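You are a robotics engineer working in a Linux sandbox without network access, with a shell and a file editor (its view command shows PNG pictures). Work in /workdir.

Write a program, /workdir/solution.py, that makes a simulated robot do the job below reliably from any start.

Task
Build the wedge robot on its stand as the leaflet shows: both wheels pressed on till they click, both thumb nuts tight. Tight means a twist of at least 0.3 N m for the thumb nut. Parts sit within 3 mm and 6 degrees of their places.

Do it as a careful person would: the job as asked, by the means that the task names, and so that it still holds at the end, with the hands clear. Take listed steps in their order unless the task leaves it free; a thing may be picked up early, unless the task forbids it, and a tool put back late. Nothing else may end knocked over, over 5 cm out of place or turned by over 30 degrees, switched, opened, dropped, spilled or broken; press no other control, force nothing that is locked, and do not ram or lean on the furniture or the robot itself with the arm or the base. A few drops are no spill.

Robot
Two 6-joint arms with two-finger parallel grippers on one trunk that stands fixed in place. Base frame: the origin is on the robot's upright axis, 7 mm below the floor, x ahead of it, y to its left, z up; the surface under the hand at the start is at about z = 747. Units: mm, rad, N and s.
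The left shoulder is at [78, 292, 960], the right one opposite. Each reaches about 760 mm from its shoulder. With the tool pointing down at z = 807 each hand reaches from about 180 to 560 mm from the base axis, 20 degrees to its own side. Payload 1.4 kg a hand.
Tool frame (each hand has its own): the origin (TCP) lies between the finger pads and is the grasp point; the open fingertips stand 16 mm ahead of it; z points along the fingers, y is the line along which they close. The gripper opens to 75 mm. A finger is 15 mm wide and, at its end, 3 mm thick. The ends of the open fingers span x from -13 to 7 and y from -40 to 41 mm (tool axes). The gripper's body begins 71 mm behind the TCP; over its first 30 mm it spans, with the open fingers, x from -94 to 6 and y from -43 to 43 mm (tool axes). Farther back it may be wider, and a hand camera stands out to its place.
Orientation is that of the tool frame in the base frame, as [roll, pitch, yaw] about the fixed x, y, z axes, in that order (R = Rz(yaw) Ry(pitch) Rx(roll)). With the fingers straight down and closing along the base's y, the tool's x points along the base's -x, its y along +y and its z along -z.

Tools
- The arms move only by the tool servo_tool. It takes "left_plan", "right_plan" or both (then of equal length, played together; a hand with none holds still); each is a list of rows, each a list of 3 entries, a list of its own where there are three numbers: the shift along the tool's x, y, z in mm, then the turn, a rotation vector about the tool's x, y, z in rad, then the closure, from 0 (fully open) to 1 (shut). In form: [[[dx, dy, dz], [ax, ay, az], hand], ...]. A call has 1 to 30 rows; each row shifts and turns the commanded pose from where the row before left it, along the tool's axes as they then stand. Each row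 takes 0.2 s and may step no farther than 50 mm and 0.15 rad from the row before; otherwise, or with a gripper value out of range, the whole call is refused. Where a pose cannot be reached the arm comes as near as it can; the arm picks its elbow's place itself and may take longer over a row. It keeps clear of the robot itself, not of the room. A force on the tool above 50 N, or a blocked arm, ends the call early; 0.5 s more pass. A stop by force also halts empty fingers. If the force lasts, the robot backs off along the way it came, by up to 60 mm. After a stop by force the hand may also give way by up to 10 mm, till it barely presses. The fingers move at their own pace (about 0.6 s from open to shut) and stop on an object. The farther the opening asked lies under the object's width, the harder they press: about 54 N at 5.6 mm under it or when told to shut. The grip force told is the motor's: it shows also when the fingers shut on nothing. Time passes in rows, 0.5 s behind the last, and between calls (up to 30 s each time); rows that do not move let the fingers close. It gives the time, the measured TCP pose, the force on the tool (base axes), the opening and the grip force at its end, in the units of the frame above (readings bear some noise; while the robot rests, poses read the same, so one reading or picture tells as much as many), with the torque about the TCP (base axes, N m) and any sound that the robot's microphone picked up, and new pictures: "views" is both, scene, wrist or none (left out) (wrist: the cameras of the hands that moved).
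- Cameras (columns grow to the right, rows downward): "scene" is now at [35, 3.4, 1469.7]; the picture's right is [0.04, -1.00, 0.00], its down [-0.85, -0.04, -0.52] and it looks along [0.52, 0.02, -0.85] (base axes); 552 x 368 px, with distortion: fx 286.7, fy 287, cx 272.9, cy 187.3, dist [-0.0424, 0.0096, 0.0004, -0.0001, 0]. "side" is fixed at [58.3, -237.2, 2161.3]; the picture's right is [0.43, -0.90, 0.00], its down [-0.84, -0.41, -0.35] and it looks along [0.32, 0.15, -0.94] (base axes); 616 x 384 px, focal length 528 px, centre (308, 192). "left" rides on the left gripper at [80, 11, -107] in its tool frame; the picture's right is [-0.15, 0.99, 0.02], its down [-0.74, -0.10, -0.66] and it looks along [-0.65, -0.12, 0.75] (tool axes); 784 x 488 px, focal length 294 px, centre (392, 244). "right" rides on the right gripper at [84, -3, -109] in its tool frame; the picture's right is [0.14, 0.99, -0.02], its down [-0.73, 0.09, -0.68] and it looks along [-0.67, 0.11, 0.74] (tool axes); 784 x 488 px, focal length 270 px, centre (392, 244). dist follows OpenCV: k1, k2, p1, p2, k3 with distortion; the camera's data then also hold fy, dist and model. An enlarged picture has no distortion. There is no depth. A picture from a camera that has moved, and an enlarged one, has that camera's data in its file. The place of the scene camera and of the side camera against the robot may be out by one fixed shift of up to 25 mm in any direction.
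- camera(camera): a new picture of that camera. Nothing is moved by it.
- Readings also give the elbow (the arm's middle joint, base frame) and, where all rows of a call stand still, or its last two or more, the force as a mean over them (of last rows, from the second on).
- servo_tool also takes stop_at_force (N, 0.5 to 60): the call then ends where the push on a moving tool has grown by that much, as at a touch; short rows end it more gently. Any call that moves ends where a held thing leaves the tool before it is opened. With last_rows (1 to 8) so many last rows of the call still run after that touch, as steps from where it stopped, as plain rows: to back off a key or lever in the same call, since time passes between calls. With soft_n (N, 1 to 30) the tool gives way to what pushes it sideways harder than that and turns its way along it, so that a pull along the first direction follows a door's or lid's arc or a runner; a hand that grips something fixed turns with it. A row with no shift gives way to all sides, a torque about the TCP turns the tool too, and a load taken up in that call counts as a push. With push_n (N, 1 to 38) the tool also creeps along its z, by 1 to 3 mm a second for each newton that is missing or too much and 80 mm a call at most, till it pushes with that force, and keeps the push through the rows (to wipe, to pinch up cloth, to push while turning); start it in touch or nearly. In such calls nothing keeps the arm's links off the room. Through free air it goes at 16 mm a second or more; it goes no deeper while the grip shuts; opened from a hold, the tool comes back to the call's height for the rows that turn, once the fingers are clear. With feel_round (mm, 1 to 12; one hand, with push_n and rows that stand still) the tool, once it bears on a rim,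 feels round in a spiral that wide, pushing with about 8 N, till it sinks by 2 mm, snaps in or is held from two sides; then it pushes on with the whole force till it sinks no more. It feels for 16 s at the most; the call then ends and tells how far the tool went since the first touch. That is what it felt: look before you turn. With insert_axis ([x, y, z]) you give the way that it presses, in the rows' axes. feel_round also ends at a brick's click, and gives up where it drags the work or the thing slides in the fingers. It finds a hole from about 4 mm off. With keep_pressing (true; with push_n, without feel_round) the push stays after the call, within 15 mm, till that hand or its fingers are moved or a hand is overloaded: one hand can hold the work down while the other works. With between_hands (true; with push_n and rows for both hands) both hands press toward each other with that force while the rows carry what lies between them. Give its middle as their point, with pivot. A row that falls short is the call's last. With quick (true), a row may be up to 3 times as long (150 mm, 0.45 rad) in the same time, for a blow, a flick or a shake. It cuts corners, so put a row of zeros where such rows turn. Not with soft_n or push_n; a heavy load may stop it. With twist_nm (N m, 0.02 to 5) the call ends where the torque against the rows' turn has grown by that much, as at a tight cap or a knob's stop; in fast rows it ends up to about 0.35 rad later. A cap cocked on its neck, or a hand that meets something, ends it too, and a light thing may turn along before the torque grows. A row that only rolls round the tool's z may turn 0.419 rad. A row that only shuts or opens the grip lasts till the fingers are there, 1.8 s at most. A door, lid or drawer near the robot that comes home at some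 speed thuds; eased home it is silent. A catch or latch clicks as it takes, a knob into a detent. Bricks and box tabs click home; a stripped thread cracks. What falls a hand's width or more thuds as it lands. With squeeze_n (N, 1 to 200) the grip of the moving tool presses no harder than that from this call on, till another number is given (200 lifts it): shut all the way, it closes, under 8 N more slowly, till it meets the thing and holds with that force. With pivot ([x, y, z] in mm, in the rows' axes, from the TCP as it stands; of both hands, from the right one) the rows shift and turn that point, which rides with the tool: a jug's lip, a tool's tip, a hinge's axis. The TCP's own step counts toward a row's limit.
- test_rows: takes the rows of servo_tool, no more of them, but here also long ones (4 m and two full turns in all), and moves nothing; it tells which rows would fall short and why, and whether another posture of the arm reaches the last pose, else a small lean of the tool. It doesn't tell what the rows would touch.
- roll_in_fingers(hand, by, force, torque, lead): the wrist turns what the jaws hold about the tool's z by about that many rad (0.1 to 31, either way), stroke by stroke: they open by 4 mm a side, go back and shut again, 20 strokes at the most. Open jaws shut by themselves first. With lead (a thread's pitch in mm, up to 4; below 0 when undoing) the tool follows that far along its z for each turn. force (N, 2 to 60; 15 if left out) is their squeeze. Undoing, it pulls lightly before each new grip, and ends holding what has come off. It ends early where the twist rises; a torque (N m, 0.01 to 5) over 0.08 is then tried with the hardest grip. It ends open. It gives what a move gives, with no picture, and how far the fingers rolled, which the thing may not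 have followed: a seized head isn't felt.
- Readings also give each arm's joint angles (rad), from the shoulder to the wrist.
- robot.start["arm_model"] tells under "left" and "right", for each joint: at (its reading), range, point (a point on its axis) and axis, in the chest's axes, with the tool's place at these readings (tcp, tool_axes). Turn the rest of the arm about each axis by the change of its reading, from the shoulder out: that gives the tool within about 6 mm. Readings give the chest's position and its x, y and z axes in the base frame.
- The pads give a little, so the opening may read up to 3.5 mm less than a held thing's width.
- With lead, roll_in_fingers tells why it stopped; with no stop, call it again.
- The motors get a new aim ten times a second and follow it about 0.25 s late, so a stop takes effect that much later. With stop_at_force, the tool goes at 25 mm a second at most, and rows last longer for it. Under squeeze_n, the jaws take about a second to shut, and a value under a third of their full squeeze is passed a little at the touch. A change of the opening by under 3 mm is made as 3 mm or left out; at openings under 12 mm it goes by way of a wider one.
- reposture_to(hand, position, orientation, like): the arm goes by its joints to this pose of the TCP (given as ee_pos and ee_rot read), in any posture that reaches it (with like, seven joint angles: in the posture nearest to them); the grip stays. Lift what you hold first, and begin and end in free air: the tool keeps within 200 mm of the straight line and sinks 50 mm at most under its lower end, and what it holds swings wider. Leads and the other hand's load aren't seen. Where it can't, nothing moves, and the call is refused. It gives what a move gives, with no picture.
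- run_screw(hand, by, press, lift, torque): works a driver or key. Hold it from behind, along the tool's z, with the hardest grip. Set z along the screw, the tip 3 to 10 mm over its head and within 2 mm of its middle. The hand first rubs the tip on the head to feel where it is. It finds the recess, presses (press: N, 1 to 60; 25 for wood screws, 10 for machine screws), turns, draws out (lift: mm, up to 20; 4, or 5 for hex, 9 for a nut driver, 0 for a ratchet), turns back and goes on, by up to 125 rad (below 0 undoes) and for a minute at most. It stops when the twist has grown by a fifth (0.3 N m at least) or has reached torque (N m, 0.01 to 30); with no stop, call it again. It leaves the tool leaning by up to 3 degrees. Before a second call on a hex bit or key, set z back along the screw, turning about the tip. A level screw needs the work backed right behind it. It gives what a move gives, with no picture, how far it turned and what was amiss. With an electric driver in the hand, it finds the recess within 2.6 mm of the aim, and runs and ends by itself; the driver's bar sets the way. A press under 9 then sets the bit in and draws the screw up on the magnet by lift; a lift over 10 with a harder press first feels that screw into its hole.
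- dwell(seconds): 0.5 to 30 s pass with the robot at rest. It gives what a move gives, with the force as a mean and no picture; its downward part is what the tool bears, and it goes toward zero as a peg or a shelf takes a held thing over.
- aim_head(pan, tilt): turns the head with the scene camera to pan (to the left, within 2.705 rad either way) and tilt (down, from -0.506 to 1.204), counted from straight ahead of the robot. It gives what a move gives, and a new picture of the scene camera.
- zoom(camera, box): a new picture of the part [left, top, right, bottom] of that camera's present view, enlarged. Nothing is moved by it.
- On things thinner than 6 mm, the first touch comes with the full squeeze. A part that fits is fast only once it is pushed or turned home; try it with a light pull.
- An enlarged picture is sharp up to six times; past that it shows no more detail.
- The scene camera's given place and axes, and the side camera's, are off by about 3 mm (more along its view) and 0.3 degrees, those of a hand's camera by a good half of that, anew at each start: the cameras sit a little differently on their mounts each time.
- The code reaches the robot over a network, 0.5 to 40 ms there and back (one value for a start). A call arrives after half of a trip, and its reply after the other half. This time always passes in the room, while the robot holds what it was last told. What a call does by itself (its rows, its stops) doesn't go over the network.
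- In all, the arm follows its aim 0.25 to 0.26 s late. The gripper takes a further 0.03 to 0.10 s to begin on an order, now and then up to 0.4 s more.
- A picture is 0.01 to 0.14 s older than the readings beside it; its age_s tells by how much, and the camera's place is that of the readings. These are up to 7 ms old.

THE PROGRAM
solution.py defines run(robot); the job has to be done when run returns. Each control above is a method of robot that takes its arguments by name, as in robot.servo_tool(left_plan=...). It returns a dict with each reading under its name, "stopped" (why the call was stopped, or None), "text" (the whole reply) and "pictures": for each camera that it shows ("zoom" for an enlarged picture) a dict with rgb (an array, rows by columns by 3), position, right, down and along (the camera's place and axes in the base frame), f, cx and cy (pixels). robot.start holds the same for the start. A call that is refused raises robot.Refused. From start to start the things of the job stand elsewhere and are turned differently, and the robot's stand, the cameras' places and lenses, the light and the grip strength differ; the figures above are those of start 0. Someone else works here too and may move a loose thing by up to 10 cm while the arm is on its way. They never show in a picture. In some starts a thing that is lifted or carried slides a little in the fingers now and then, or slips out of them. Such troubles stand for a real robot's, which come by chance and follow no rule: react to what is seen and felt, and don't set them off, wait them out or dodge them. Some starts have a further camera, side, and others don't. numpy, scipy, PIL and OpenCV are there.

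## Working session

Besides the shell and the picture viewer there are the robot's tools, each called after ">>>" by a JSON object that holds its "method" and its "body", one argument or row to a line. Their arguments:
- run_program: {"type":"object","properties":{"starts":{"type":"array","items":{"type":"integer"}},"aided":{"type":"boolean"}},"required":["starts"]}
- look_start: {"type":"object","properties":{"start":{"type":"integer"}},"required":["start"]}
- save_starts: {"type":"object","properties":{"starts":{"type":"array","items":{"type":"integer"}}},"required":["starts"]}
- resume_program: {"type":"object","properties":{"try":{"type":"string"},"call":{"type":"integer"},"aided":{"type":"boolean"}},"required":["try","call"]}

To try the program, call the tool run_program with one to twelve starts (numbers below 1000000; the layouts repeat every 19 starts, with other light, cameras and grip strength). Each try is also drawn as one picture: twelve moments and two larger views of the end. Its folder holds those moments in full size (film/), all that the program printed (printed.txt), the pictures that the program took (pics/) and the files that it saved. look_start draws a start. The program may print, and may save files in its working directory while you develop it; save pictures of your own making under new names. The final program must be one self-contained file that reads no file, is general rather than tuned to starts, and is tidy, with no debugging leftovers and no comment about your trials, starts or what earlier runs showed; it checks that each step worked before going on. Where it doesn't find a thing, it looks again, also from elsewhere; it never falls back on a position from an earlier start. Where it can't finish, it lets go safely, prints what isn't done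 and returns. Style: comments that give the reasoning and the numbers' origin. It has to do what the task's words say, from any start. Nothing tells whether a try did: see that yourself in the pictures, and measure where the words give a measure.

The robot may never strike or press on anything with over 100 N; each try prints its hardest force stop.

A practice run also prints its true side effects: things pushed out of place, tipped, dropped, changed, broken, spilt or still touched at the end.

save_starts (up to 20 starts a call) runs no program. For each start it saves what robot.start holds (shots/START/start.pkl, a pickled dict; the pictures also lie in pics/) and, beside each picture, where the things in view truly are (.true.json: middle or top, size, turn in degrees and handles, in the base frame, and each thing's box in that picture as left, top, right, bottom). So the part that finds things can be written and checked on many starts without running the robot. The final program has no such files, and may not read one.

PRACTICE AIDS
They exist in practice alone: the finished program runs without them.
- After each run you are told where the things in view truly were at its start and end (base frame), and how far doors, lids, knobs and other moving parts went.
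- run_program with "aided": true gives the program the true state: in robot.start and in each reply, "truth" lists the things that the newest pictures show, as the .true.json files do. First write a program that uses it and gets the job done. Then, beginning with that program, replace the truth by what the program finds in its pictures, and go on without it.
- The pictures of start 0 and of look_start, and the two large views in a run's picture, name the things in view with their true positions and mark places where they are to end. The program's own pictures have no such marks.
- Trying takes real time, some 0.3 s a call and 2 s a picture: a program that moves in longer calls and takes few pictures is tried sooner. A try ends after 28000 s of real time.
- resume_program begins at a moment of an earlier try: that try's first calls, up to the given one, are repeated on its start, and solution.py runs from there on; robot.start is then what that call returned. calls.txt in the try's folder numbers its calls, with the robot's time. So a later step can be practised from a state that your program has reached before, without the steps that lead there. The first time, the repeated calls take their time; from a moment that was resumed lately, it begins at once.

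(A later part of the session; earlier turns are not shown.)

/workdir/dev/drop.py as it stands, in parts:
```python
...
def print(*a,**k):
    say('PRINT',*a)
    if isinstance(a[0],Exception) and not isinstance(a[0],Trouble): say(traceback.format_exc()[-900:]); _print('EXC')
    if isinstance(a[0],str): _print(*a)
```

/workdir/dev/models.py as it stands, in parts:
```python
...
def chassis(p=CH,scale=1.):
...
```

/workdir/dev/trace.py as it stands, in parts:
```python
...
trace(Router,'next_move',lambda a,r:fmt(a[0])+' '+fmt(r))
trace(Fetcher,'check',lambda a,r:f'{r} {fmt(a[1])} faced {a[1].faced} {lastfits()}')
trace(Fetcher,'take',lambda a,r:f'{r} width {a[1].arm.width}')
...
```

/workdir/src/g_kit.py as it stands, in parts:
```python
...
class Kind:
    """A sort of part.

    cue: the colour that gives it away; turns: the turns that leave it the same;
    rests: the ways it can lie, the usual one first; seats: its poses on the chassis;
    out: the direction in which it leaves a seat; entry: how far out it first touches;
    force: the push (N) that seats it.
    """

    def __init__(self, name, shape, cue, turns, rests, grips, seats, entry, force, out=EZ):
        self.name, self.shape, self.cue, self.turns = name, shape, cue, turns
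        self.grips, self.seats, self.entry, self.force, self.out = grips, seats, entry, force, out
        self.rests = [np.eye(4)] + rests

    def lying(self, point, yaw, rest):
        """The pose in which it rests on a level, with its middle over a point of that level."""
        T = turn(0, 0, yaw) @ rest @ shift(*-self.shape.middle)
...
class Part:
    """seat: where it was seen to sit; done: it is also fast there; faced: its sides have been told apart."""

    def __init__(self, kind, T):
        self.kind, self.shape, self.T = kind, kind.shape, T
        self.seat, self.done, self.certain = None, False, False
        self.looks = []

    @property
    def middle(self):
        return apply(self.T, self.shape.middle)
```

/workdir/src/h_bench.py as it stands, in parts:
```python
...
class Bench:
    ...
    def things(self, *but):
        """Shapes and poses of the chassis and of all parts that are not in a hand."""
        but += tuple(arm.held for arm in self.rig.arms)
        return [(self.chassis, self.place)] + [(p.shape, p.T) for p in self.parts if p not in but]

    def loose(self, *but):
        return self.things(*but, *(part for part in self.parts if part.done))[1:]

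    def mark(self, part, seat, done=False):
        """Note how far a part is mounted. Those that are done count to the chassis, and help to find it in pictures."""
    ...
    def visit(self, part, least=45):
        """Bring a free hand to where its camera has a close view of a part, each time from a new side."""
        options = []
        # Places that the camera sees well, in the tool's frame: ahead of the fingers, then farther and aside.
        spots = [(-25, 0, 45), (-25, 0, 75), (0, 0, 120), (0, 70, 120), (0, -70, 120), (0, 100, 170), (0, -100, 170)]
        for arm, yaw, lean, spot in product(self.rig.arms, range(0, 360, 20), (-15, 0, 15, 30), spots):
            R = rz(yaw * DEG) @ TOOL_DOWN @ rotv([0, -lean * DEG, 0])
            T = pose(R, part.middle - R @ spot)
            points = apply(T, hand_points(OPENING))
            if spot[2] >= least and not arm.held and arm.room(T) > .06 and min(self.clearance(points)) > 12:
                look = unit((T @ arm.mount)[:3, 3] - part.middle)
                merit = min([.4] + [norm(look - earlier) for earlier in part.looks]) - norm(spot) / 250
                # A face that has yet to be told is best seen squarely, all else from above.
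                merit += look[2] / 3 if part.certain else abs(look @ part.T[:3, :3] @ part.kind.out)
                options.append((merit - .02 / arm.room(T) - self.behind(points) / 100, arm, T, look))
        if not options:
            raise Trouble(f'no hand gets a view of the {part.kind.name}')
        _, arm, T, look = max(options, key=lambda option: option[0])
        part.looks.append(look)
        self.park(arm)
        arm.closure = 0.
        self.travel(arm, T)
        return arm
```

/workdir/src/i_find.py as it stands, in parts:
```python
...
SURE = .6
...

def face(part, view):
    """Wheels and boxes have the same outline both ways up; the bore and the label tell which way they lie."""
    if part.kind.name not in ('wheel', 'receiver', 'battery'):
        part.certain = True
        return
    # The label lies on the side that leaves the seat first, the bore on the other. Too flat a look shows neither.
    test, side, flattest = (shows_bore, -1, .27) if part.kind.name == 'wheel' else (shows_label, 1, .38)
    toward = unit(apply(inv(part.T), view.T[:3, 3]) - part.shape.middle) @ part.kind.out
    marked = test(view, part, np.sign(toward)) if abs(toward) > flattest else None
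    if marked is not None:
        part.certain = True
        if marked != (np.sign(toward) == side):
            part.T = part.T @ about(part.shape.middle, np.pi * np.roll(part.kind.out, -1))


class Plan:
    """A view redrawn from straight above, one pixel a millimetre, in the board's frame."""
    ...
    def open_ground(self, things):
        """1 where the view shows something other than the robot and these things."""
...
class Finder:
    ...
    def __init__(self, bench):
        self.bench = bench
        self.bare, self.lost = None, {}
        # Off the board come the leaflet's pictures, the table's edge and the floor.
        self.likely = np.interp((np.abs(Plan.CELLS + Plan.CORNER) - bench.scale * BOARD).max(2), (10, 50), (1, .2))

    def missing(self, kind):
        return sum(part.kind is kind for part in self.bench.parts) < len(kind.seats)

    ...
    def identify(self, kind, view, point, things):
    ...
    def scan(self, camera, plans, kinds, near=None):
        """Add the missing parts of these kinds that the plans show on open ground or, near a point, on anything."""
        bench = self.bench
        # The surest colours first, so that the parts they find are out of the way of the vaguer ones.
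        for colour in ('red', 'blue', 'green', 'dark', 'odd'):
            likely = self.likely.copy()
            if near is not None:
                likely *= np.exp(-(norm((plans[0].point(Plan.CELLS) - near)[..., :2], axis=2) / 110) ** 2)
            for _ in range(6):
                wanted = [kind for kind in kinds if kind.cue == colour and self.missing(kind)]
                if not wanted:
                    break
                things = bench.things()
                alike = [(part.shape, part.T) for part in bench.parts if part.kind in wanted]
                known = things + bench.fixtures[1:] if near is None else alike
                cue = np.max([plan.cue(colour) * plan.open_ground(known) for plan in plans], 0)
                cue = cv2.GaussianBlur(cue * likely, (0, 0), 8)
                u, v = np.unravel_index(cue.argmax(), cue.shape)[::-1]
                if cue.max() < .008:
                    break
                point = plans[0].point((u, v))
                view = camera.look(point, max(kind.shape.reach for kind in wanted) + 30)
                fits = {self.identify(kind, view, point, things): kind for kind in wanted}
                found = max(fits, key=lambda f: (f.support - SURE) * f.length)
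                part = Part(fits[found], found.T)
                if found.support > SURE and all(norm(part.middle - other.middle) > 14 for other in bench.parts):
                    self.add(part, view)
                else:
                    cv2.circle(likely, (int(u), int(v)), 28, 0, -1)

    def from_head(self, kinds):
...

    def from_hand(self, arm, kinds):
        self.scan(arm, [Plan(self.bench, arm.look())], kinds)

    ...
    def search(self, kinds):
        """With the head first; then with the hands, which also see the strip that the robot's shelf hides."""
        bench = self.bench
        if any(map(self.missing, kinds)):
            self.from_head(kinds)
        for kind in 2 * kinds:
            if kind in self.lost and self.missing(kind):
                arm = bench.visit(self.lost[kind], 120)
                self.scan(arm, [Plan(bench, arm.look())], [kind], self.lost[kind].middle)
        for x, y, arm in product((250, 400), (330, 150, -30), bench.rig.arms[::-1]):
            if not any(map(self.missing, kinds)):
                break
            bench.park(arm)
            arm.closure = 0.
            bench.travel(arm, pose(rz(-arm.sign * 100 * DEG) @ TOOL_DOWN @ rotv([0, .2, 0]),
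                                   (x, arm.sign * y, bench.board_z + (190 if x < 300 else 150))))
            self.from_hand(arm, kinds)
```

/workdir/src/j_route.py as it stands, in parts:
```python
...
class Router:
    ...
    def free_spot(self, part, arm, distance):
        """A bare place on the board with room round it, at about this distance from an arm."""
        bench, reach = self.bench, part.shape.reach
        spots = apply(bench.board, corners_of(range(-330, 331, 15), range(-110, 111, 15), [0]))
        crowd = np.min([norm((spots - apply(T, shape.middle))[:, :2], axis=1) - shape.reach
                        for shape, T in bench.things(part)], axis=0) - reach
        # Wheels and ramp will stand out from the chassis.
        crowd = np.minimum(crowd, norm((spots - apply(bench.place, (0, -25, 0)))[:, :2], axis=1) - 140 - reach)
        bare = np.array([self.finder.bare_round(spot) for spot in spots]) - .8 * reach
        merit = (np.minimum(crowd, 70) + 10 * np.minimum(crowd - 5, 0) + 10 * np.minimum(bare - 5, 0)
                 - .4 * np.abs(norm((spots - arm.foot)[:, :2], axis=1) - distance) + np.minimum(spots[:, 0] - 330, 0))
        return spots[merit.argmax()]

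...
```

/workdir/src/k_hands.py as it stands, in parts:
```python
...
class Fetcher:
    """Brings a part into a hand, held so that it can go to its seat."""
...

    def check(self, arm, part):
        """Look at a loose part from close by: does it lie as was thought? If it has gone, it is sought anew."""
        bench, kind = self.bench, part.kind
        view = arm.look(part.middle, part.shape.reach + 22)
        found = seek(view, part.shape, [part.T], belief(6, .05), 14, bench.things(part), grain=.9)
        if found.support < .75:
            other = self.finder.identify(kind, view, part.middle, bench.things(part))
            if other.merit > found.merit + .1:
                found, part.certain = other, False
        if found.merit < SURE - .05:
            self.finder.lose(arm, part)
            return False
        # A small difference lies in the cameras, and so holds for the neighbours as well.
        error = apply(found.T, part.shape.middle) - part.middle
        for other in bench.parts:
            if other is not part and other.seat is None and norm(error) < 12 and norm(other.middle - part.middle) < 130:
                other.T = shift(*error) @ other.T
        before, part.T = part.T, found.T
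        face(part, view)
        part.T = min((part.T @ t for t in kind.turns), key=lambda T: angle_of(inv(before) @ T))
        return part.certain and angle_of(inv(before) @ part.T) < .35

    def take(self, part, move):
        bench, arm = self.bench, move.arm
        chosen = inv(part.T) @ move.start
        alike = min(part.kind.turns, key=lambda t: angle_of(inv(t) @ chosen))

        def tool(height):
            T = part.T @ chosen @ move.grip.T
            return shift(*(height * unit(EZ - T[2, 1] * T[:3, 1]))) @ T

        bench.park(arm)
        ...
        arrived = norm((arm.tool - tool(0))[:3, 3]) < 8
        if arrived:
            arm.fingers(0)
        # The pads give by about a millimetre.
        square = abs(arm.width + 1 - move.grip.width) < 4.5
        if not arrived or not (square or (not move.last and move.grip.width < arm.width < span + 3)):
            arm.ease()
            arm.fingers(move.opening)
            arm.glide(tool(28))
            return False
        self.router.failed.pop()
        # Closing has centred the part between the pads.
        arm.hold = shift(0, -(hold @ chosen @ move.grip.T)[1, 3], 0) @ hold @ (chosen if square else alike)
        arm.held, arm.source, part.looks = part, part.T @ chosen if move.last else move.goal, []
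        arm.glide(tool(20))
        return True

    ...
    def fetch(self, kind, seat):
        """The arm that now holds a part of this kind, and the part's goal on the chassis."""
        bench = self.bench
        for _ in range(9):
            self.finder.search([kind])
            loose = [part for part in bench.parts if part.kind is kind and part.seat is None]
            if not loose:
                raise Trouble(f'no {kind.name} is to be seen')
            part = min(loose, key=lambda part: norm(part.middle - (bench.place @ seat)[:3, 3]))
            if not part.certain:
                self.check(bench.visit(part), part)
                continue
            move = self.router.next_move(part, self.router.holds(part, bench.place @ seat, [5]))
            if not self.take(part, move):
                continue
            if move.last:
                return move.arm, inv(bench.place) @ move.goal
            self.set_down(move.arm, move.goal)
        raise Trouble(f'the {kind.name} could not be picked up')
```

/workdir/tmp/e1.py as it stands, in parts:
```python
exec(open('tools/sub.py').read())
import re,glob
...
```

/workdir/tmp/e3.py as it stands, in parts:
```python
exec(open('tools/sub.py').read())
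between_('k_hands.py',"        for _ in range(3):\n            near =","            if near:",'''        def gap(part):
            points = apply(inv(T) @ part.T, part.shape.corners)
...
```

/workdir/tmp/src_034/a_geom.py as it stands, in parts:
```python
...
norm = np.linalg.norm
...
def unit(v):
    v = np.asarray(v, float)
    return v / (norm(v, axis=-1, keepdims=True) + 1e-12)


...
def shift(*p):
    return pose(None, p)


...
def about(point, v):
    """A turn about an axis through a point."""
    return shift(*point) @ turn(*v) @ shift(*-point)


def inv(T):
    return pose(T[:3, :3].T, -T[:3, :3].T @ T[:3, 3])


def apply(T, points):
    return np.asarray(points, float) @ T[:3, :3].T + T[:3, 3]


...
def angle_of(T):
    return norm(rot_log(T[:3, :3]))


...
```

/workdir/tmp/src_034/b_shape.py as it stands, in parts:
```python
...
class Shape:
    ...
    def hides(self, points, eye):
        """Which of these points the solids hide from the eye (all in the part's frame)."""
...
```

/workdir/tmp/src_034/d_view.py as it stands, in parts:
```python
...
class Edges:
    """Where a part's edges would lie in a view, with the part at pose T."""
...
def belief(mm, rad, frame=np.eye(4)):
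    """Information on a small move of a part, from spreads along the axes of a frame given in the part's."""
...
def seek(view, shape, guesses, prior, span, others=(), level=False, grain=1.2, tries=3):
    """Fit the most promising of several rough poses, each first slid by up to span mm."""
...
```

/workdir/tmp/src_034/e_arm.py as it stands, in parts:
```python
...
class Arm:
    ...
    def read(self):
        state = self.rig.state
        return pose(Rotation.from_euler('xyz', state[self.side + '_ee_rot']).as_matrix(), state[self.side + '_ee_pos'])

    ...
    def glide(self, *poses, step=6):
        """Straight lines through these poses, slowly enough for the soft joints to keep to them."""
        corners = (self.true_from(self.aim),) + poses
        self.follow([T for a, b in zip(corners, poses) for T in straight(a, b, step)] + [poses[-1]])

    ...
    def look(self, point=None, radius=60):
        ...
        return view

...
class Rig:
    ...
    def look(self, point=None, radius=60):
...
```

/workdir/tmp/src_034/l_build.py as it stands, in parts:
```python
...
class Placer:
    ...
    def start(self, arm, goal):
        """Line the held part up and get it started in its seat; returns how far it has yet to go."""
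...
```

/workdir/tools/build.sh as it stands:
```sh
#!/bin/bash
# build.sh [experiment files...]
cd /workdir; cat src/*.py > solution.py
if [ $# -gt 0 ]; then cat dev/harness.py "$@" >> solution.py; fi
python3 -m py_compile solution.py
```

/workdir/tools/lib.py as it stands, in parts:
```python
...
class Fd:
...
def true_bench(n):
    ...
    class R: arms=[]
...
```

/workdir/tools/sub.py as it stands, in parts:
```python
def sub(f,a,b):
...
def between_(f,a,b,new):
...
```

```bash
cd /workdir && cat > tmp/e2.py <<'EOF'
exec(open('tools/sub.py').read())
sub('g_kit.py','''    force: the push (N) that seats it.
    """
''','''    force: the push (N) that seats it; flips: the turns that leave only its outline the same.
    """
''')
sub('g_kit.py','''        self.rests = [np.eye(4)] + rests
''','''        self.rests, self.flips = [np.eye(4)] + rests, [np.eye(4)]
        if name in ('wheel', 'receiver', 'battery'):
            self.flips.append(about(shape.middle, np.pi * np.roll(out, -1)))
''')
sub('g_kit.py','faced: its sides have been told apart.','certain: how it lies needs no further look.')
sub('i_find.py','''    if part.kind.name not in ('wheel', 'receiver', 'battery'):
        part.certain''','''    if len(part.kind.flips) == 1:
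        part.certain''')
sub('i_find.py','''part.T @ about(part.shape.middle, np.pi * np.roll(part.kind.out, -1))''','''part.T @ part.kind.flips[1]''')
sub('i_find.py','''        self.bare, self.lost = None, {}
''','''        self.bare, self.lost, self.mistaken = None, {}, []
''')
sub('i_find.py','''        face(part, view)
        ray =''','''        face(part, view)
        # With every slant to choose from, chance fits more often.
        part.certain &= part.kind not in self.lost
        ray =''')
sub('i_find.py','''                alike = [(part.shape, part.T) for part in bench.parts if part.kind in wanted]
                known = things + bench.fixtures[1:] if near is None else alike
                cue = np.max([plan.cue(colour) * plan.open_ground(known) for plan in plans], 0)
''','''                if near is None:
                    grounds = [plan.open_ground(things + bench.fixtures[1:]) for plan in plans]
                else:
                    alike = [(part.shape, part.T) for part in bench.parts if part.kind in wanted]
                    grounds = [.3 * plan.open_ground(alike) + .7 * plan.open_ground(bench.loose()) for plan in plans]
                cue = np.max([plan.cue(colour) * ground for plan, ground in zip(plans, grounds)], 0)
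''')
sub('i_find.py','''                if found.support > SURE and all(norm(part.middle - other.middle) > 14 for other in bench.parts):
''','''                wary = any(other.kind is part.kind and norm(part.middle - other.middle) < 25 for other in self.mistaken)
                new = all(norm(part.middle - other.middle) > 14 for other in bench.parts)
                if new and found.merit > SURE - .05 and found.support > SURE + .2 * wary:
''')
between_('i_find.py','    def from_hand(self','        for x, y, arm in product((250','''    def from_hand(self, arm, kinds, near=None):
        self.scan(arm, [Plan(self.bench, arm.look())], kinds, near)

    def lose(self, arm, part):
        """A part is not where it was thought to be: forget it, and look round from this hand."""
        self.bench.mark(part, None)
        self.bench.parts.remove(part)
        if part.certain or part.kind not in self.lost:
            self.lost[part.kind] = part
        else:
            self.mistaken.append(part)
        self.from_hand(arm, [part.kind], self.lost[part.kind].middle)

    def revisit(self, kinds):
        for kind in kinds:
            if kind in self.lost and self.missing(kind):
                self.from_hand(self.bench.visit(self.lost[kind], 120), [kind], self.lost[kind].middle)

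    def search(self, kinds):
        """Round where a part was lost, with the head, and with the hands, which also see behind the robot's shelf."""
        bench = self.bench
        for way in (self.revisit, self.from_head, self.revisit, self.revisit):
            if any(map(self.missing, kinds)):
                way(kinds)
''')
s=open('src/i_find.py').read()
s=s.rstrip('\n')+'''
        if any(map(self.missing, kinds)):
            self.mistaken = []
'''
open('src/i_find.py','w').write(s)
between_('k_hands.py','    def check(self','    def take(self','''    def check(self, arm, part):
        """Look at a loose part from close by: does it lie as was thought? If it has gone, it is sought anew."""
        bench, kind, before = self.bench, part.kind, part.T
        view, others = arm.look(part.middle, part.shape.reach + 22), bench.things(part)
        ray = unit(part.middle - view.T[:3, 3])
        found = seek(view, part.shape, [shift(*(farther * ray)) @ before for farther in (0, -8, 8)], belief(6, .05), 14,
                     others, grain=.9)
        # Behind the chassis's wall too little of a part shows to overrule an earlier look.
        if part.certain and found.merit < SURE and Edges(view, part.shape, before, others).share < .5:
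            return True
        if found.support < .75:
            other = self.finder.identify(kind, view, part.middle, others)
            found = other if other.merit > found.merit + .1 else found
        if found.merit < SURE - .05:
            self.finder.lose(arm, part)
            return False
        # A small difference lies in the cameras, and so holds for the neighbours as well.
        error = apply(found.T, part.shape.middle) - part.middle
        for other in bench.parts:
            if other is not part and other.seat is None and norm(error) < 12 and norm(other.middle - part.middle) < 130:
                other.T = shift(*error) @ other.T

        def change(T):
            return angle_of(inv(before) @ T)

        part.T = min((found.T @ flip @ t for flip, t in product(kind.flips, kind.turns)), key=change)
        part.certain &= change(part.T) < .35
        face(part, view)
        return part.certain and change(part.T) < .35

''')
sub('k_hands.py','''            arm.glide(tool(28))
            return False
''','''            arm.glide(tool(28))
            part.certain = False
            return False
''')
sub('j_route.py','''        merit = (np.minimum(crowd, 70) + 10 * np.minimum(crowd - 5, 0) + 10 * np.minimum(bare - 5, 0)
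                 - .4 * np.abs(norm((spots - arm.foot)[:, :2], axis=1) - distance) + np.minimum(spots[:, 0] - 330, 0))
''','''        merit = sum(weight * np.minimum(room, 70) + 10 * np.minimum(room - 5, 0)
                    for weight, room in ((1, crowd), (.5, bare)))
        merit += np.minimum(spots[:, 0] - 330, 0) - .4 * np.abs(norm((spots - arm.foot)[:, :2], axis=1) - distance)
        for _, tool in self.failed:
            merit -= 40 * (norm((spots - tool[:3, 3])[:, :2], axis=1) < 40)
''')
EOF
python3 tmp/e2.py && awk 'length>120' src/*.py; tools/build.sh dev/trace.py dev/full.py dev/drop.py; sed -i 's/faced {a\[1\].faced}/certain {a[1].certain}/' dev/trace.py; grep -n faced dev/*.py tools/*.py; cat dev/harness.py; cat tools/lib.py; ls tools tmp | head -120
```

```text
# ---- development harness (never part of the final file)
import pickle, time, os, traceback
np.set_printoptions(precision=2,suppress=True,linewidth=220)
LOG=[]; TAG=['']; VIEWS=[]; BASE=[0]; TRUTH={}
_logf=open('dev.txt','w',buffering=1)
import builtins
def say(*a): builtins.print(f'[{len(LOG)+BASE[0]}]',*[round(float(x),2) if isinstance(x,float) else x for x in a],file=_logf)
def six(T):
    s=as_six(T); s[3:]/=DEG; return s
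_call=Rig.call
T_START=time.time(); LIMIT=[400,600]
class Halt(BaseException): pass
def _logged(self,name,**k):
    if len(LOG)>LIMIT[0] or time.time()-T_START>LIMIT[1]: say('HALT'); raise Halt()
    r=_call(self,name,**k)
    LOG.append(dict(name=name,tag=TAG[0],args=k,state={a:b for a,b in self.state.items() if a not in('pictures','text','truth')},truth=r.get('truth'),text=r['text'],aim={a.side:a.aim.copy() for a in self.arms},tool={a.side:a.tool for a in self.arms}))
    if r['stopped']: say('STOP',name,r['stopped'])
    if name!='zoom':
        for l in r['text'].split('\n'):
            if l and not l.startswith(('t:','left_','right_','chest','head pan','left joints','right joints')): say('   TEXT',l[:250])
    return r
Rig.call=_logged
_picture=Rig.picture
def _pic(self,camera,T,point,radius):
    v=_picture(self,camera,T,point,radius)
    VIEWS.append(dict(n=len(LOG)+BASE[0],tag=TAG[0],camera=camera,T=T.copy(),f=v.f,cx=v.centre[0]+.5,cy=v.centre[1]+.5,tool={a.side:a.tool for a in self.arms},width={a.side:a.width for a in self.arms},mount={a.side:a.mount for a in self.arms},truth=LOG[-1]['truth'],fits=[]))
    v.log=VIEWS[-1]
    return v
Rig.picture=_pic
_fit=fit
def fit(views,shape,T,*a,**k):
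    F=_fit(views,shape,T,*a,**k)
    for v in views:
        if hasattr(v,'log'): v.log['fits'].append((getattr(shape,'name','chassis' if len(shape.at)>500 else '?'),inv(v.T)@F.T,F.support,F.length))
    return F
def save(**k): pickle.dump(dict(log=LOG,views=VIEWS,**k),open('log.pkl','wb'))
def name_shapes(bench):
    bench.chassis.name='chassis'
    for k in bench.kinds: k.shape.name=k.name
def setup(robot):
    rig=Rig(robot); rig.first=robot.start; t=time.time()
    for a in rig.arms: a.swing_to(park_pose(a))
    rig.aim_head(0,1.05)
    cal=Calibration(rig,find_chassis(rig)); say('rough',six(cal.rough)); cal.run()
    say('scale',round(cal.scale*100,2),'place',six(cal.place),'time',time.time()-t,'scenefix',apply(rig.scene_fix,cal.place[:3,3])-cal.place[:3,3],six(rig.scene_fix)[3:])
    for a in rig.arms: say(a.side,a.errors/DEG)
    say(np.array([l[3].support for l in cal.looks]),np.sqrt((cal.misses(cal.values)**2).mean(0))/[1,1,1,DEG,DEG,DEG])
    bench=Bench(rig,cal.scale,cal.place); name_shapes(bench)
    return bench
def checkpoint(bench,label):
    rig=bench.rig; n=len(LOG)+BASE[0]; say('CHECKPOINT',label,n)
    pickle.dump(dict(n=n,t=rig.state['t'],first=rig.first,lenses=rig.lenses,fix=rig.scene_fix,scale=bench.scale,place=bench.place,state=rig.state,
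      parts=[(p.kind.name,p.T,None if p.seat is None else [i for i,s in enumerate(p.kind.seats) if s is p.seat][0]) for p in bench.parts],
      arms=[dict(errors=a.errors,mount=a.mount,aim=a.aim,closure=a.closure,hold=a.hold,held=None if a.held is None else bench.parts.index(a.held)) for a in rig.arms]),open(f'cp_{n}.pkl','wb'))
def restore(robot,path):
    D=pickle.load(open(path,'rb')); BASE[0]=D['n']
    class F: start=D['first']
    rig=Rig(F); rig.first=D['first']; rig.robot=robot; rig.state=robot.start if 'left_ee_pos' in robot.start else D['state']; rig.lenses=D['lenses']; rig.scene_fix=D['fix']
    bench=Bench(rig,D['scale'],D['place']); name_shapes(bench); K={k.name:k for k in bench.kinds}
    for name,T,seat in D['parts']:
        p=Part(K[name],T); p.seat=None if seat is None else K[name].seats[seat]; bench.parts.append(p)
    for a,d in zip(rig.arms,D['arms']):
        a.__dict__.update(d); a.held=None if d['held'] is None else bench.parts[d['held']]
    return bench
def truth_parts(bench):
    bench.rig.look(); K={k.name:k for k in bench.kinds}; K['pack']=K['battery']
    for t in {(t['name'],round(t['centre'][1]/10)):t for e in LOG for t in e['truth'] or []}.values():
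        k=K.get(t['name'].split()[-1])
        if 'chassis' in t['name']: say('true chassis',t['centre'],t['yaw'],t['foot_top_z'])
        if not k: continue
        yaws={'motor':(0,180),'wheel':(90,270),'ramp':(0,180)}.get(k.name,(0,))
        G=[pose(rz((t['yaw']+y)*DEG),t['centre'])@shift(*-k.shape.middle) for y in yaws]
        if len(G)>1:
            V=bench.rig.look(np.array(t['centre']),60); Fs=[seek(V,k.shape,[g],belief(4,.02),12,level=True) for g in G]; say(k.name,t['yaw'],[round(f.support,2) for f in Fs]); G=[G[np.argmax([f.support for f in Fs])]]
        bench.parts.append(Part(k,G[0]))
import sys,glob,os,pickle,time,json
sys.path.insert(0,'/workdir/tools')
from logv import sheet,ortho
for _f in sorted(glob.glob('/workdir/src/*.py')): exec(compile(open(_f).read(),_f,'exec'))
np.set_printoptions(precision=2,suppress=True,linewidth=170)
def draw(view,items,others=(),up=1,cover=True):
    im=view.rgb.copy()
    if cover:
        cs,_=cv2.findContours(view.covered,cv2.RETR_LIST,cv2.CHAIN_APPROX_NONE); cv2.drawContours(im,cs,-1,(255,0,255),1)
    im=cv2.resize(im,None,fx=up,fy=up,interpolation=cv2.INTER_CUBIC)
    for k,(shape,T) in enumerate(items):
        e=Edges(view,shape,T,list(others)+[x for j,x in enumerate(items) if j!=k])
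        if len(e.at)==0: continue
        pl,st=e.search(3); hit=(np.abs(pl)<3*np.hypot(.3,.08*e.zoom)[:,None]).any(1)
        for p,h in zip(e.pixel,hit):
            cv2.circle(im,tuple(np.round(((p+.5)*up-.5)*16).astype(int)),18,(0,255,0) if h else (0,100,255),-1,cv2.LINE_AA,4)
    return im
def six(T):
    s=as_six(T); s[3:]/=DEG; return s
def readpose(state,side): return pose(Rotation.from_euler('xyz',state[side+'_ee_rot']).as_matrix(),state[side+'_ee_pos'])
def bundle(build,P,free,items,span=1.,iters=3,sig=2.):
    """items: list of [view,T,scale]; refines P and T in place."""
    P0=dict(P)
    for it in range(iters):
        n=len(free); H=np.eye(n)/sig**2; g=np.array([(P0[k]-P[k]) for k in free])/sig**2
        cache={}; sup=[]
        for item in items:
            view,T,s=item[:3]; oth=item[3] if len(item)>3 else ()
            if s not in cache:
                var=[]
                for k in free:
                    m=build({**P,k:P[k]+.002},s); m.solids=[]; var.append(m)
                cache[s]=(build(P,s),var)
            m,var=cache[s]
            F=fit([view],m,T,belief(20,.2),span,oth); item[1]=T=F.T; sup.append(F.support)
            e=Edges(view,m,T,oth)
            if len(e.at)<10: continue
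            pl,st=e.search(np.clip(span*np.median(e.zoom),3,45))
            tr=st/(1+(pl/np.maximum(span*e.zoom*.5,.9)[:,None])**2)**2; pk=tr.argmax(1); r=np.arange(len(pk))
            w=tr[r,pk]*e.weight/8/np.hypot(.3,.08*e.zoom)**2; res=pl[r,pk]
            eye=apply(inv(T),view.T[:3,3]); Jp=np.zeros((len(res),n))
            for j,mv in enumerate(var):
                if len(mv.at)!=len(m.at): continue
                at,*_,idx=mv.seen_from(eye); full=np.full((len(m.at),3),np.nan); full[idx]=at
                d=rowdot((full[e.index]-e.at)/.002,e.slope[:,:3]); Jp[:,j]=np.where(np.abs(d)<10*e.zoom,d,0)
            Jp=np.nan_to_num(Jp); A=e.slope; AA=np.linalg.inv(A.T@(A*w[:,None])+belief(20,.2)); B=Jp.T@(A*w[:,None])
            H+=Jp.T@(Jp*w[:,None])-B@AA@B.T; g+=Jp.T@(w*res)-B@AA@(A.T@(w*res))
        d=np.linalg.solve(H,g)
        for k,x in zip(free,d): P[k]+=1.3*x
    sd=np.sqrt(np.diag(np.linalg.inv(H)))
    print('span',span,'support',np.round(np.percentile(sup,[0,25,50,100]),2),' '.join(f'{k}={P[k]:.2f}'+(f'(±{e:.2f})' if e>.08 else '') for k,e in zip(free,sd)))
    return sup
def load(run):
    run=run if '/' in run else sorted(glob.glob(f'/workdir/runs/{run}*'))[0]
    D=pickle.load(open(run+'/log.pkl','rb')); fs=sorted(glob.glob(run+'/pics/*_zoom.png'),key=lambda f:int(os.path.basename(f).split('_')[0]))
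    for v,f in zip(D['views'],fs[len(fs)-len(D['views']):]): v['file']=f
    return D
def view_of(v):
    return View(dict(rgb=cv2.imread(v['file'])[...,::-1],f=v['f'],cx=v['cx'],cy=v['cy']),v['T'])
class FakeRobot:
    class Refused(Exception): pass
    def __init__(s,n): s.start=pickle.load(open(f'/workdir/shots/{n}/start.pkl','rb'))
def plane_img(V,T,xr,yr,res,grid=10,gain=1.):
    gx=np.arange(xr[0],xr[1],1/res)+.5/res; gy=np.arange(yr[0],yr[1],1/res)+.5/res; X,Y=np.meshgrid(gx,gy)
    im=cv2.remap(V.rgb,V.project(apply(T,np.dstack([X,Y,0*X]))).astype(np.float32),None,cv2.INTER_CUBIC)
    im=np.clip(im*gain,0,255).astype(np.uint8); o=im.copy()
    for k in range(-500,500,grid):
        u=int((k-xr[0])*res);v=int((k-yr[0])*res); cv2.line(o,(u,0),(u,9999),(0,255,255),1); cv2.line(o,(0,v),(9999,v),(0,255,255),1)
    im=cv2.addWeighted(im,.8,o,.2,0)
    for k in range(-500,500,grid):
        u=int((k-xr[0])*res);v=int((k-yr[0])*res); cv2.putText(im,str(k),(u-8,im.shape[0]-4),0,.35,(255,0,0),1); cv2.putText(im,str(k),(2,v+3),0,.35,(255,0,0),1)
    return im
class Fd:
    def bare_round(s,p): return 200
def true_bench(n):
    rig=Rig(FakeRobot(n)); tr={}
    for f in glob.glob(f'/workdir/shots/{n}/pics/*.true.json'):
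        x=json.load(open(f))
        for t in (x if isinstance(x,list) else x['things']): tr[t['name'],t['centre'][1]]=t
    if n==4: tr[0]=dict(name='chassis',centre=[436,-8,784],yaw=-92,size=[148],foot_top_z=[763])
    ch=[t for t in tr.values() if 'chassis' in t['name']][0]; s=max(ch['size'])/150
    b=Bench(rig,s,pose(rz(ch['yaw']*DEG),ch['centre'][:2]+[ch['foot_top_z'][0]])); K={k.name:k for k in b.kinds}; K['pack']=K['battery']; rng=np.random.default_rng(n)
    for t in tr.values():
        k=K.get(t['name'].split()[-1])
        if k: b.parts.append(Part(k,pose(rz((t['yaw']+(rng.choice([90,270]) if k.name=='wheel' else 0))*DEG),t['centre'])@shift(*-k.shape.middle)))
    return b
def built(D,upto=99):
    class R: arms=[]
    b=Bench(R,D['scale'],np.eye(4)); n=0
    for k in b.kinds:
        for s in k.seats:
            if n<upto: p=Part(k,s); b.parts.append(p); b.mark(p,s,True); n+=1
    return b
tmp:
a.png
b.png
c.png
calerr.py
ch.pkl
ch2.pkl
chdata.py
clean_032.py
cue.py
dev.txt
e1.py
e2.py
e3.py
e4.py
e5.py
e6.py
e7.py
ed.py
face.py
find_test.py
mt.py
r1.txt
r2.txt
route_test.py
rt_0.txt
rt_10.txt
rt_15.txt
rt_5.txt
src_034
t.py
t1.py
t10.py
t2.py
t3.py
t4.py
t5.py
t6.py
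t7.py
t8.py
t9.py
wf.pkl
wf.py
wf2.py
wf3.py
wf4.py

tools:
asm.py
build.sh
calls.py
cl.py
crop.py
depths.py
drift.py
ev.sh
lib.py
log.sh
logv.py
lst.py
mont.py
multi.py
pics.py
show.py
slips.py
stirs.py
sub.py
tips.py
trials.py
```

```bash
cd /workdir && cat > tmp/e3.py <<'EOF'
exec(open('tools/sub.py').read())
between_('h_bench.py','                look = unit((T @ arm.mount)','                options.append((merit - .02','''                eye = (T @ arm.mount)[:3, 3]
                look = unit(eye - part.middle)
                merit = min([.4] + [norm(look - earlier) for earlier in part.looks]) - norm(spot) / 250
                merit -= self.chassis.hides(corners, apply(inv(self.place), eye)).mean()
                # A face that has yet to be told is best seen squarely, all else from above.
                merit += abs(look @ part.T[:3, :3] @ part.kind.out) if untold else look[2] / 3
''')
sub('h_bench.py','''        options = []
        # Places that''','''        options, untold = [], len(part.kind.flips) > 1 and not part.certain
        corners = apply(inv(self.place) @ part.T, part.shape.corners)
        # Places that''')
sub('k_hands.py','key=lambda part: norm(part.middle - (bench.place @ seat)[:3, 3]))','key=lambda part: (part.certain, norm(part.middle - (bench.place @ seat)[:3, 3])))')
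EOF
python3 tmp/e3.py; awk 'length>120' src/*.py; cat src/e_arm.py; cat tmp/cue.py | head -40
```

```text
# ------------------------------------------------------------- the robot

TOOL_DOWN = np.diag([-1., 1, -1])
OPENING = 75.
# N mm per rad, from the force that is read against the joints' lag when the tool leans on something.
STIFFNESS = np.array([80, 80, 80, 10, 10, 10]) * 1e3
# Some three times the angle within which friction holds each joint.
SHIVER = np.array([8, 25, -25, 15, 15, 15]) * 1e-3
PALM = corners_of((-94, 6), (-48, 48), (-101, -66))


class Trouble(Exception):
    """A step did not work; the caller may try it afresh."""


@lru_cache(None)
def hand_points(opening):
    """Points on the fingers' edges, the palm, the wrist, the camera and its bracket, in the tool's frame."""
    cuts = np.array([(16.3, -7.2, 0, 3.5), (-10.9, -31, 1.2, 8.2), (-31, -49, 2, 17), (-55, -92, 3, 27)])
    points = []
    for z in np.r_[16.3:-20:-4, -22:-56:-5.5]:
        rear, inner, outer = (np.interp(-z, -cuts[:, 0], cuts[:, k]) for k in (1, 2, 3))
        across = [d * (opening / 2 + y) for d in (1, -1) for y in (inner, outer)]
        points.append(corners_of((rear, (rear + 6.6) / 2, 6.6), across, [z]))
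    points.append(corners_of((-94, -44, 6), (-48, 0, 48), (-71, -101)))
    points += [corners_of([-44 + 38 * np.cos(a)], [38 * np.sin(a)], range(-110, -211, -10))
               for a in np.arange(8) * np.pi / 4]
    points.append(corners_of((25, 45, 66, 88, 110), (-30, 0, 30), (-150, -135, -120, -105)))
    return np.vstack(points)


class Arm:
    """One arm. Poses given to it and by it are true ones; only `read` and `aim` are in the motors' terms."""

    def __init__(self, rig, side):
        self.rig, self.side = rig, side
        self.sign = 1 if side == 'left' else -1
        model = rig.state['arm_model'][side]
        real = [0, 1, 3, 4, 5, 6]
        point, axis, at, span = (np.array(model[k])[real] for k in ('point', 'axis', 'at', 'range'))
        point = point + rig.state['chest position']
        tool = pose(Rotation.from_matrix(np.array(model['tool_axes']).T).as_matrix(),
                    np.add(model['tcp'], rig.state['chest position']))
        # The last two axes cross in the arm's plane, which gives the joints in closed form.
        wrist = point[5] + axis[5] * (axis[5] @ (point[4] - point[5]))
        self.foot = np.r_[point[0, :2], point[1, 2]]
        self.links = norm([point[1] - self.foot, point[2] - point[1], point[3] - point[2], wrist - point[3]], axis=1)
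        self.wrist = apply(inv(tool), wrist)
        q = self.angles(tool)
        sense = np.sign(rowdot(axis, self.joints(q)[1]))
        self.limits = np.sort(q[:, None] + sense[:, None] * (span - at[:, None]), axis=1)
        self.errors = np.zeros(9)
        self.mount = inv(self.read) @ camera_pose(rig.state['pictures'][side])
        self.aim = self.read
        self.closure = 0.
        self.held, self.hold, self.source = None, None, None

    def angles(self, T):
        """Swing, shoulder, elbow, wrist pitch, wrist tilt and roll for a tool pose (elbow 0: out of reach)."""
        _, upper, fore, neck = self.links
        wrist = apply(T, self.wrist) - self.foot
        swing = heading(wrist)
        R = rz(-swing) @ T[:3, :3]
        pitch = np.arctan2(R[0, 2], R[2, 2]) % (2 * np.pi)
        R = rotv([0, -pitch, 0]) @ R
        out = norm(wrist[:2]) - self.links[0] - neck * np.sin(pitch)
        up = wrist[2] - neck * np.cos(pitch)
        elbow = np.arccos(np.clip((out ** 2 + up ** 2 - upper ** 2 - fore ** 2) / (2 * upper * fore), -1, 1))
        shoulder = np.arctan2(out, up) - np.arctan2(fore * np.sin(elbow), upper + fore * np.cos(elbow))
        return np.array([swing, shoulder, elbow, pitch - shoulder - elbow,
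                         np.arctan2(-R[1, 2], R[2, 2]), np.arctan2(-R[0, 1], R[0, 0])])

    def joints(self, q):
        """The joints' places and axes, and the tool's pose."""
        steps = (np.zeros(3), self.links[0] * EX, *(length * EZ for length in self.links[1:]), np.zeros(3))
        R, p, places, axes = np.eye(3), self.foot, [], []
        for angle, step, axis in zip(q, steps, (EZ, EY, EY, EY, EX, EZ)):
            p = p + R @ step
            places.append(p)
            axes.append(R @ axis)
            R = R @ rotv(angle * axis)
        return np.array(places), np.array(axes), pose(R, p - R @ self.wrist)

    def tool_at(self, q):
        return self.joints(q)[2]

    def joint_error(self, q, errors=None):
        """True less read angles: a fixed offset each, and sag in step with the lever of the hand's weight."""
        errors = self.errors if errors is None else errors
        places, axes, tool = self.joints(q)
        lever = rowdot(np.cross(apply(tool, (-30, 0, -110)) - places, -EZ), axes) / 300
        return errors[:6] + lever * errors[[8, 6, 7, 8, 8, 8]]

    def true_from(self, read, errors=None):
        q = self.angles(read)
        return self.tool_at(q + self.joint_error(q, errors)) @ inv(self.tool_at(q)) @ read

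    def motor_angles(self, T):
        q = self.angles(T)
        return q - self.joint_error(q - self.joint_error(q))

    def off_shelf(self, T):
        """The hand's gap to the plate that carries the arms. The robot keeps 8 mm off it, by its own readings."""
        if T[0, 3] > 360:
            return np.inf
        x, y, z = apply(self.aim_for(T), hand_points(OPENING)).T
        return np.max([x - 168, np.abs(y) - 408, z - 901], axis=0).min()

    def room(self, T):
        """How far the nearest joint is from its end (rad), or the hand from the shelf (dm); below 0 is out of reach."""
        q = self.angles(T)
        both = np.array([q, q - self.errors[:6]])
        # A nearly straight elbow can't be steered, so 0.3 rad counts as its end.
        room = min((both - self.limits[:, 0]).min(), (self.limits[:, 1] - both).min(), both[:, 2].min() - .3) - .03
        return min(room, self.off_shelf(T) / 100) if room > -.03 else room

    @property
    def read(self):
        state = self.rig.state
        return pose(Rotation.from_euler('xyz', state[self.side + '_ee_rot']).as_matrix(), state[self.side + '_ee_pos'])

    @property
    def tool(self):
        return self.true_from(self.read)

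    @property
    def width(self):
        return self.rig.state[self.side + '_gripper_width']

    @property
    def force(self):
        state = self.rig.state
        return np.array(state.get(self.side + '_mean force', state[self.side + '_force']))

    @property
    def torque(self):
        return np.array(self.rig.state[self.side + '_torque'])

    def rows(self, aims):
        """The robot rounds each row, so they are rounded here first and the aim is reckoned from that."""
        rows = []
        for aim in aims:
            step = as_six(inv(self.aim) @ aim)
            step = np.r_[step[:3].round(1), step[3:].round(3)]
            rows.append([step[:3].tolist(), step[3:].tolist(), float(self.closure)])
            self.aim = self.aim @ as_pose(step)
        return rows

    def split(self, aims):
        """The same way in steps that one row may take."""
        steps, last = [], self.aim
        for aim in aims:
            move = as_six(inv(last) @ aim)
            count = int(max(norm(move[:3]) / 45, norm(move[3:]) / .14)) + 1
            steps += [last @ as_pose(move * (i + 1) / count) for i in range(count)]
            last = aim
        return steps

    def send(self, aims, **options):
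        aims = self.split(aims)
        for i in range(0, len(aims), 30):
            reply = self.rig.call('servo_tool', **{self.side + '_plan': self.rows(aims[i:i + 30])}, **options)
            if reply['stopped'] or 'out of reach' in reply['text']:
                self.aim = self.read
            if reply['stopped'] and 'twist_nm' in options and 'torque' in reply['stopped']:
                break
            if reply['stopped']:
                raise Trouble(f"the {self.side} arm was stopped: {reply['stopped']}")
        return reply

    def follow(self, poses, **options):
        return self.send([self.aim_for(T) for T in poses], **options)

    def glide(self, *poses, step=6):
        """Straight lines through these poses, slowly enough for the soft joints to keep to them."""
        corners = (self.true_from(self.aim),) + poses
        self.follow([T for a, b in zip(corners, poses) for T in straight(a, b, step)] + [poses[-1]])

    def settle(self, T):
        """Joint friction leaves the tool up to 3 mm off; a fading shiver brings that under 1 mm."""
        q = self.motor_angles(T)
        way = [self.aim_for(pose_) for pose_ in straight(self.true_from(self.aim), T, 4)]
        self.send(way + [self.within_reach(q + SHIVER * (-1) ** i * max(0, 1 - i / 14)) for i in range(17)])
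        # What is left in free air is the load's sag.
        if norm((self.read - self.aim)[:3, 3]) < 15:
            self.aim = self.read

    def nudge(self, T):
        """Make up for what the readings show to be missing to this pose, by 24 mm at the most."""
        for _ in range(4):
            miss = as_six(inv(self.tool) @ T)
            if norm(miss[:3]) < 1.2:
                break
            self.send([self.aim @ as_pose(min(.8, 6 / norm(miss[:3])) * miss)] * 2)

    def fingers(self, opening):
        self.closure = 1 - min(opening, OPENING) / OPENING
        self.send([self.aim] * 2)

    def ease(self):
        """Unwind the joints, so that they don't flick anything as the fingers open."""
        self.send(straight(self.aim, self.read, 12) + [self.read] * 2)

    def withdraw(self, opening):
        self.ease()
        self.fingers(opening)
        self.glide(shift(0, 0, 30) @ self.tool)

    def pressing(self, aim, force, point, torque=(0, 0, 0)):
        """The aim that winds the soft joints up to this force (through a point in the tool's frame) and torque."""
        q = self.angles(aim)
        places, axes, tool = self.joints(q + self.joint_error(q))
        load = rowdot(np.cross(apply(tool, point) - places, force) + torque, axes)
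        return self.within_reach(q + load / STIFFNESS)

    def within_reach(self, q):
        return self.tool_at(q.clip(self.limits[:, 0] + .015, self.limits[:, 1] - .015))

    def aim_for(self, T):
        return self.within_reach(self.motor_angles(T))

    def swing_to(self, goal, **options):
        a, b = self.angles(self.aim), self.motor_angles(goal)
        count = int(np.abs(b - a).max() / .1) + 1
        return self.send([self.tool_at(a + (b - a) * min(1, (i + 1) / count)) for i in range(count + 1)], **options)

    def look(self, point=None, radius=60):
        view = self.rig.picture(self.side, self.tool @ self.mount, point, radius)
        view.T = self.tool @ self.mount
        for corners in finger_shape(round(self.width)).hulls + [PALM]:
            view.cover(apply(self.tool, corners), 1.2 * view.pixels_per_mm(self.tool[:3, 3]))
        return view

    def seat_camera(self):
        """The fingers in the picture tell how the camera sits on this hand."""
        view = self.look(apply(self.tool, (-8, 0, -8)), 42)
        view.T = self.mount
        view.covered[:] = 0
        shape, prior = finger_shape(self.width), belief(1.7, .003, self.mount)
        rough = seek(view, shape, [np.eye(4)], prior, 6, grain=.6)
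        found = fit([view], shape, rough.T, prior, 1., expected=np.eye(4))
        if found.support > .7:
            self.mount = inv(found.T) @ self.mount
        return found.support > .7


class Rig:
    """The robot: its latest readings, its arms and its cameras."""

    def __init__(self, robot):
        self.robot, self.state = robot, robot.start
        self.lenses = dict(robot.start['pictures'])
        self.scene_fix = np.eye(4)
        self.clicks = 0
        self.arms = [Arm(self, side) for side in ('left', 'right')]

    def call(self, name, **arguments):
        try:
            reply = getattr(self.robot, name)(**arguments)
        except self.robot.Refused as refusal:
            raise Trouble(f'{name} was refused: {refusal}') from None
        self.clicks += any(sound in reply['text'].partition('heard:')[2] for sound in ('click', 'snap'))
        if 'left_ee_pos' in reply:
            self.state = reply
        return reply

    def picture(self, camera, T, point, radius):
        """A view of the camera at pose T, enlarged round a point if one is given."""
        whole = View(self.lenses[camera], T)
        size = np.array([whole.width, whole.height])
        centre, half = size / 2, size / 2
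        if point is not None:
            flat = (whole.project(point) - whole.centre) / whole.f
            bend = 1 + self.lenses[camera].get('dist', [0])[0] * min(flat @ flat, 2)
            centre = whole.centre + whole.f * flat * bend
            half = radius * whole.pixels_per_mm(point) * np.sqrt(1 + flat ** 2)
            # Past six times an enlarged picture shows nothing more.
            half = size * np.clip((half / size).max(), 1 / 13, .5)
            centre = centre.clip(half, size - half)
        box = [int(round(x)) for x in np.r_[centre - half, centre + half]]
        return View(self.call('zoom', camera=camera, box=box)['pictures']['zoom'], T)

    def aim_head(self, pan, tilt):
        self.lenses['scene'] = self.call('aim_head', pan=float(pan), tilt=float(tilt))['pictures']['scene']

    def look(self, point=None, radius=60):
        return self.picture('scene', self.scene_fix @ camera_pose(self.lenses['scene']), point, radius)

exec(open('/workdir/tools/lib.py').read())
def cues(view,ppm):
    im=view.blurred(max(.6,round(1.5*ppm,1))); R,G,B=im.transpose(2,0,1); L=im.max(2)+30
    def hat(x,mm): k=int(mm*ppm)|1; return cv2.morphologyEx(x,cv2.MORPH_TOPHAT,np.ones((k,k),np.uint8))
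    def bl(x,mm): return cv2.GaussianBlur(x,(0,0),mm*ppm)
    return dict(blue=bl(np.maximum(0,np.minimum(B-R,2*(B-G)))/L,4),green=bl(np.maximum(0,np.minimum(G-R,2*(G-B)))/L,6),red=bl(np.maximum(0,np.minimum(R-G,R-2*G+B))/L,4),
      dark=bl(hat(-np.log(L),60),5),yellow=bl(hat((np.minimum(R,G)-B)/L,40),3))
names={'nut':'blue','pack':'blue','receiver':'green','ramp':'red','plate':'red','wheel':'dark','motor':'yellow'}
ims=[]
for n in range(19):
    S=FakeRobot(n).start; P=S['pictures']['scene']; V=View(P); tr=json.load(open(glob.glob(f'shots/{n}/pics/*scene.true.json')[0]))
    tr=tr if isinstance(tr,list) else tr['things']
    ch=[t for t in tr if 'chassis' in t['name']][0]; z=ch['foot_top_z'][0]-10; Bd=pose(rz(ch['yaw']*DEG),ch['centre'])
    pl=apply(inv(Bd),V.on_level(np.dstack(np.meshgrid(np.arange(V.width),np.arange(V.height))),z)); ok=(np.abs(pl[...,0])<470)&(pl[...,1]>-260)&(pl[...,1]<200)&~((np.abs(pl[...,0])<90)&(np.abs(pl[...,1])<100))
    C=cues(V,.36); out=[]
    for c,m in C.items():
        m=m*ok; rest=m.copy(); vals=[]
        for t in tr:
            k=t['name'].split()[-1]
            if k in names:
                l,tp,r,b=[max(0,int(x)) for x in t['box']]; rest[max(0,tp-4):b+5,max(0,l-4):r+5]=0
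                if names[k]==c: vals.append(round(float(m[tp:b+1,l:r+1].max()),2))
        out.append(f'{c[0]} {sorted(vals)}|{rest.max():.2f}')
    print(n,' '.join(out).replace('0.','.'))
    if n in(4,7,13): ims+= [V.rgb]+[cv2.applyColorMap((np.clip(C[c]*ok*g,0,1)*255).astype(np.uint8),cv2.COLORMAP_VIRIDIS)[...,::-1] for c,g in(('yellow',4),('dark',.8))]
sheet(ims,'tmp/a.png',3,.9)
```

```bash
cd /workdir && cat > tools/smoke.py <<'EOF'
exec(open('/workdir/tools/lib.py').read())
b=true_bench(2); rig=b.rig; R=rig.robot; N=[0]
def servo_tool(**k):
    s=dict(rig.state); s['text']=''; s['stopped']=None; N[0]+=1
    for a in rig.arms:
        s[a.side+'_ee_pos']=a.aim[:3,3].tolist(); s[a.side+'_ee_rot']=Rotation.from_matrix(a.aim[:3,:3]).as_euler('xyz').tolist(); s[a.side+'_gripper_width']=75*(1-a.closure)
    return s
R.servo_tool=servo_tool
R.zoom=lambda camera,box: dict(text='',pictures=dict(zoom=R.start['pictures'][camera]))
F=Fetcher(b); t=time.time()
F.finder.from_head(b.kinds); print('head',time.time()-t)
for name in sys.argv[1:] or ['receiver']:
    p=[p for p in b.parts if p.kind.name==name][0]; t=time.time()
    a=b.visit(p); print('visit',time.time()-t)
    F.router.failed.append((a,a.tool)); print(F.router.free_spot(p,a,360))
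    p.certain=True
    try: F.fetch(p.kind,p.kind.seats[0])
    except Trouble as e: print(e)
    print(name,time.time()-t,N,len(F.finder.mistaken))
EOF
python3 tools/smoke.py receiver motor 2>&1 | tail -20
```

```text
Still running in the background as job /tmp/bash_jobs.1000/e74c9a599b9a (pid 9818).
```

```bash
cd /workdir && nproc; uptime; ps aux | grep smoke | head -3; py-spy --version 2>/dev/null
```

```text
2
 15:02:16 up 14:08,  0 users,  load average: 1.00, 0.91, 0.54
agent     9846  0.0  0.0   4320  2660 ?        S    15:02   0:00 grep smoke
```

```bash
cd /workdir && kill -- -$(cat /tmp/bash_jobs.1000/e74c9a599b9a/pid); cat >> tools/smoke.py <<'EOF'
EOF
sed -i 's/^F=Fetcher(b); t=time.time()/_i=Finder.identify\ndef ident(s,k,*a):\n    t=time.time(); r=_i(s,k,*a); print(k.name[:3],f"{r.support:.2f}",round(time.time()-t,1),end="; ",flush=True); return r\nFinder.identify=ident\nF=Fetcher(b); t=time.time()/' tools/smoke.py; timeout 150 python3 -u tools/smoke.py receiver 2>&1 | tail -20 | cut -c1-1500
```

```text
head 1.203955888748169
visit 0.4793524742126465
[ 346.16 -413.48  746.13]
rec 0.31 1.7; rec 0.83 0.4; rec 0.33 10.7; rec 0.83 0.4; rec 0.33 10.8; rec 0.83 0.4; rec 0.33 11.2; rec 0.83 0.4; rec 0.33 10.6; rec 0.83 0.4; rec 0.33 11.0; rec 0.83 0.4; rec 0.33 11.1; rec 0.83 0.5; rec 0.33 10.9; rec 0.83 0.4; rec 0.33 10.6; the receiver could not be picked up
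receiver 110.06270694732666 [33] 8
```

```bash
cd /workdir && tools/build.sh dev/trace.py dev/full.py dev/drop.py && grep -c "" solution.py
```

```text
2554
```

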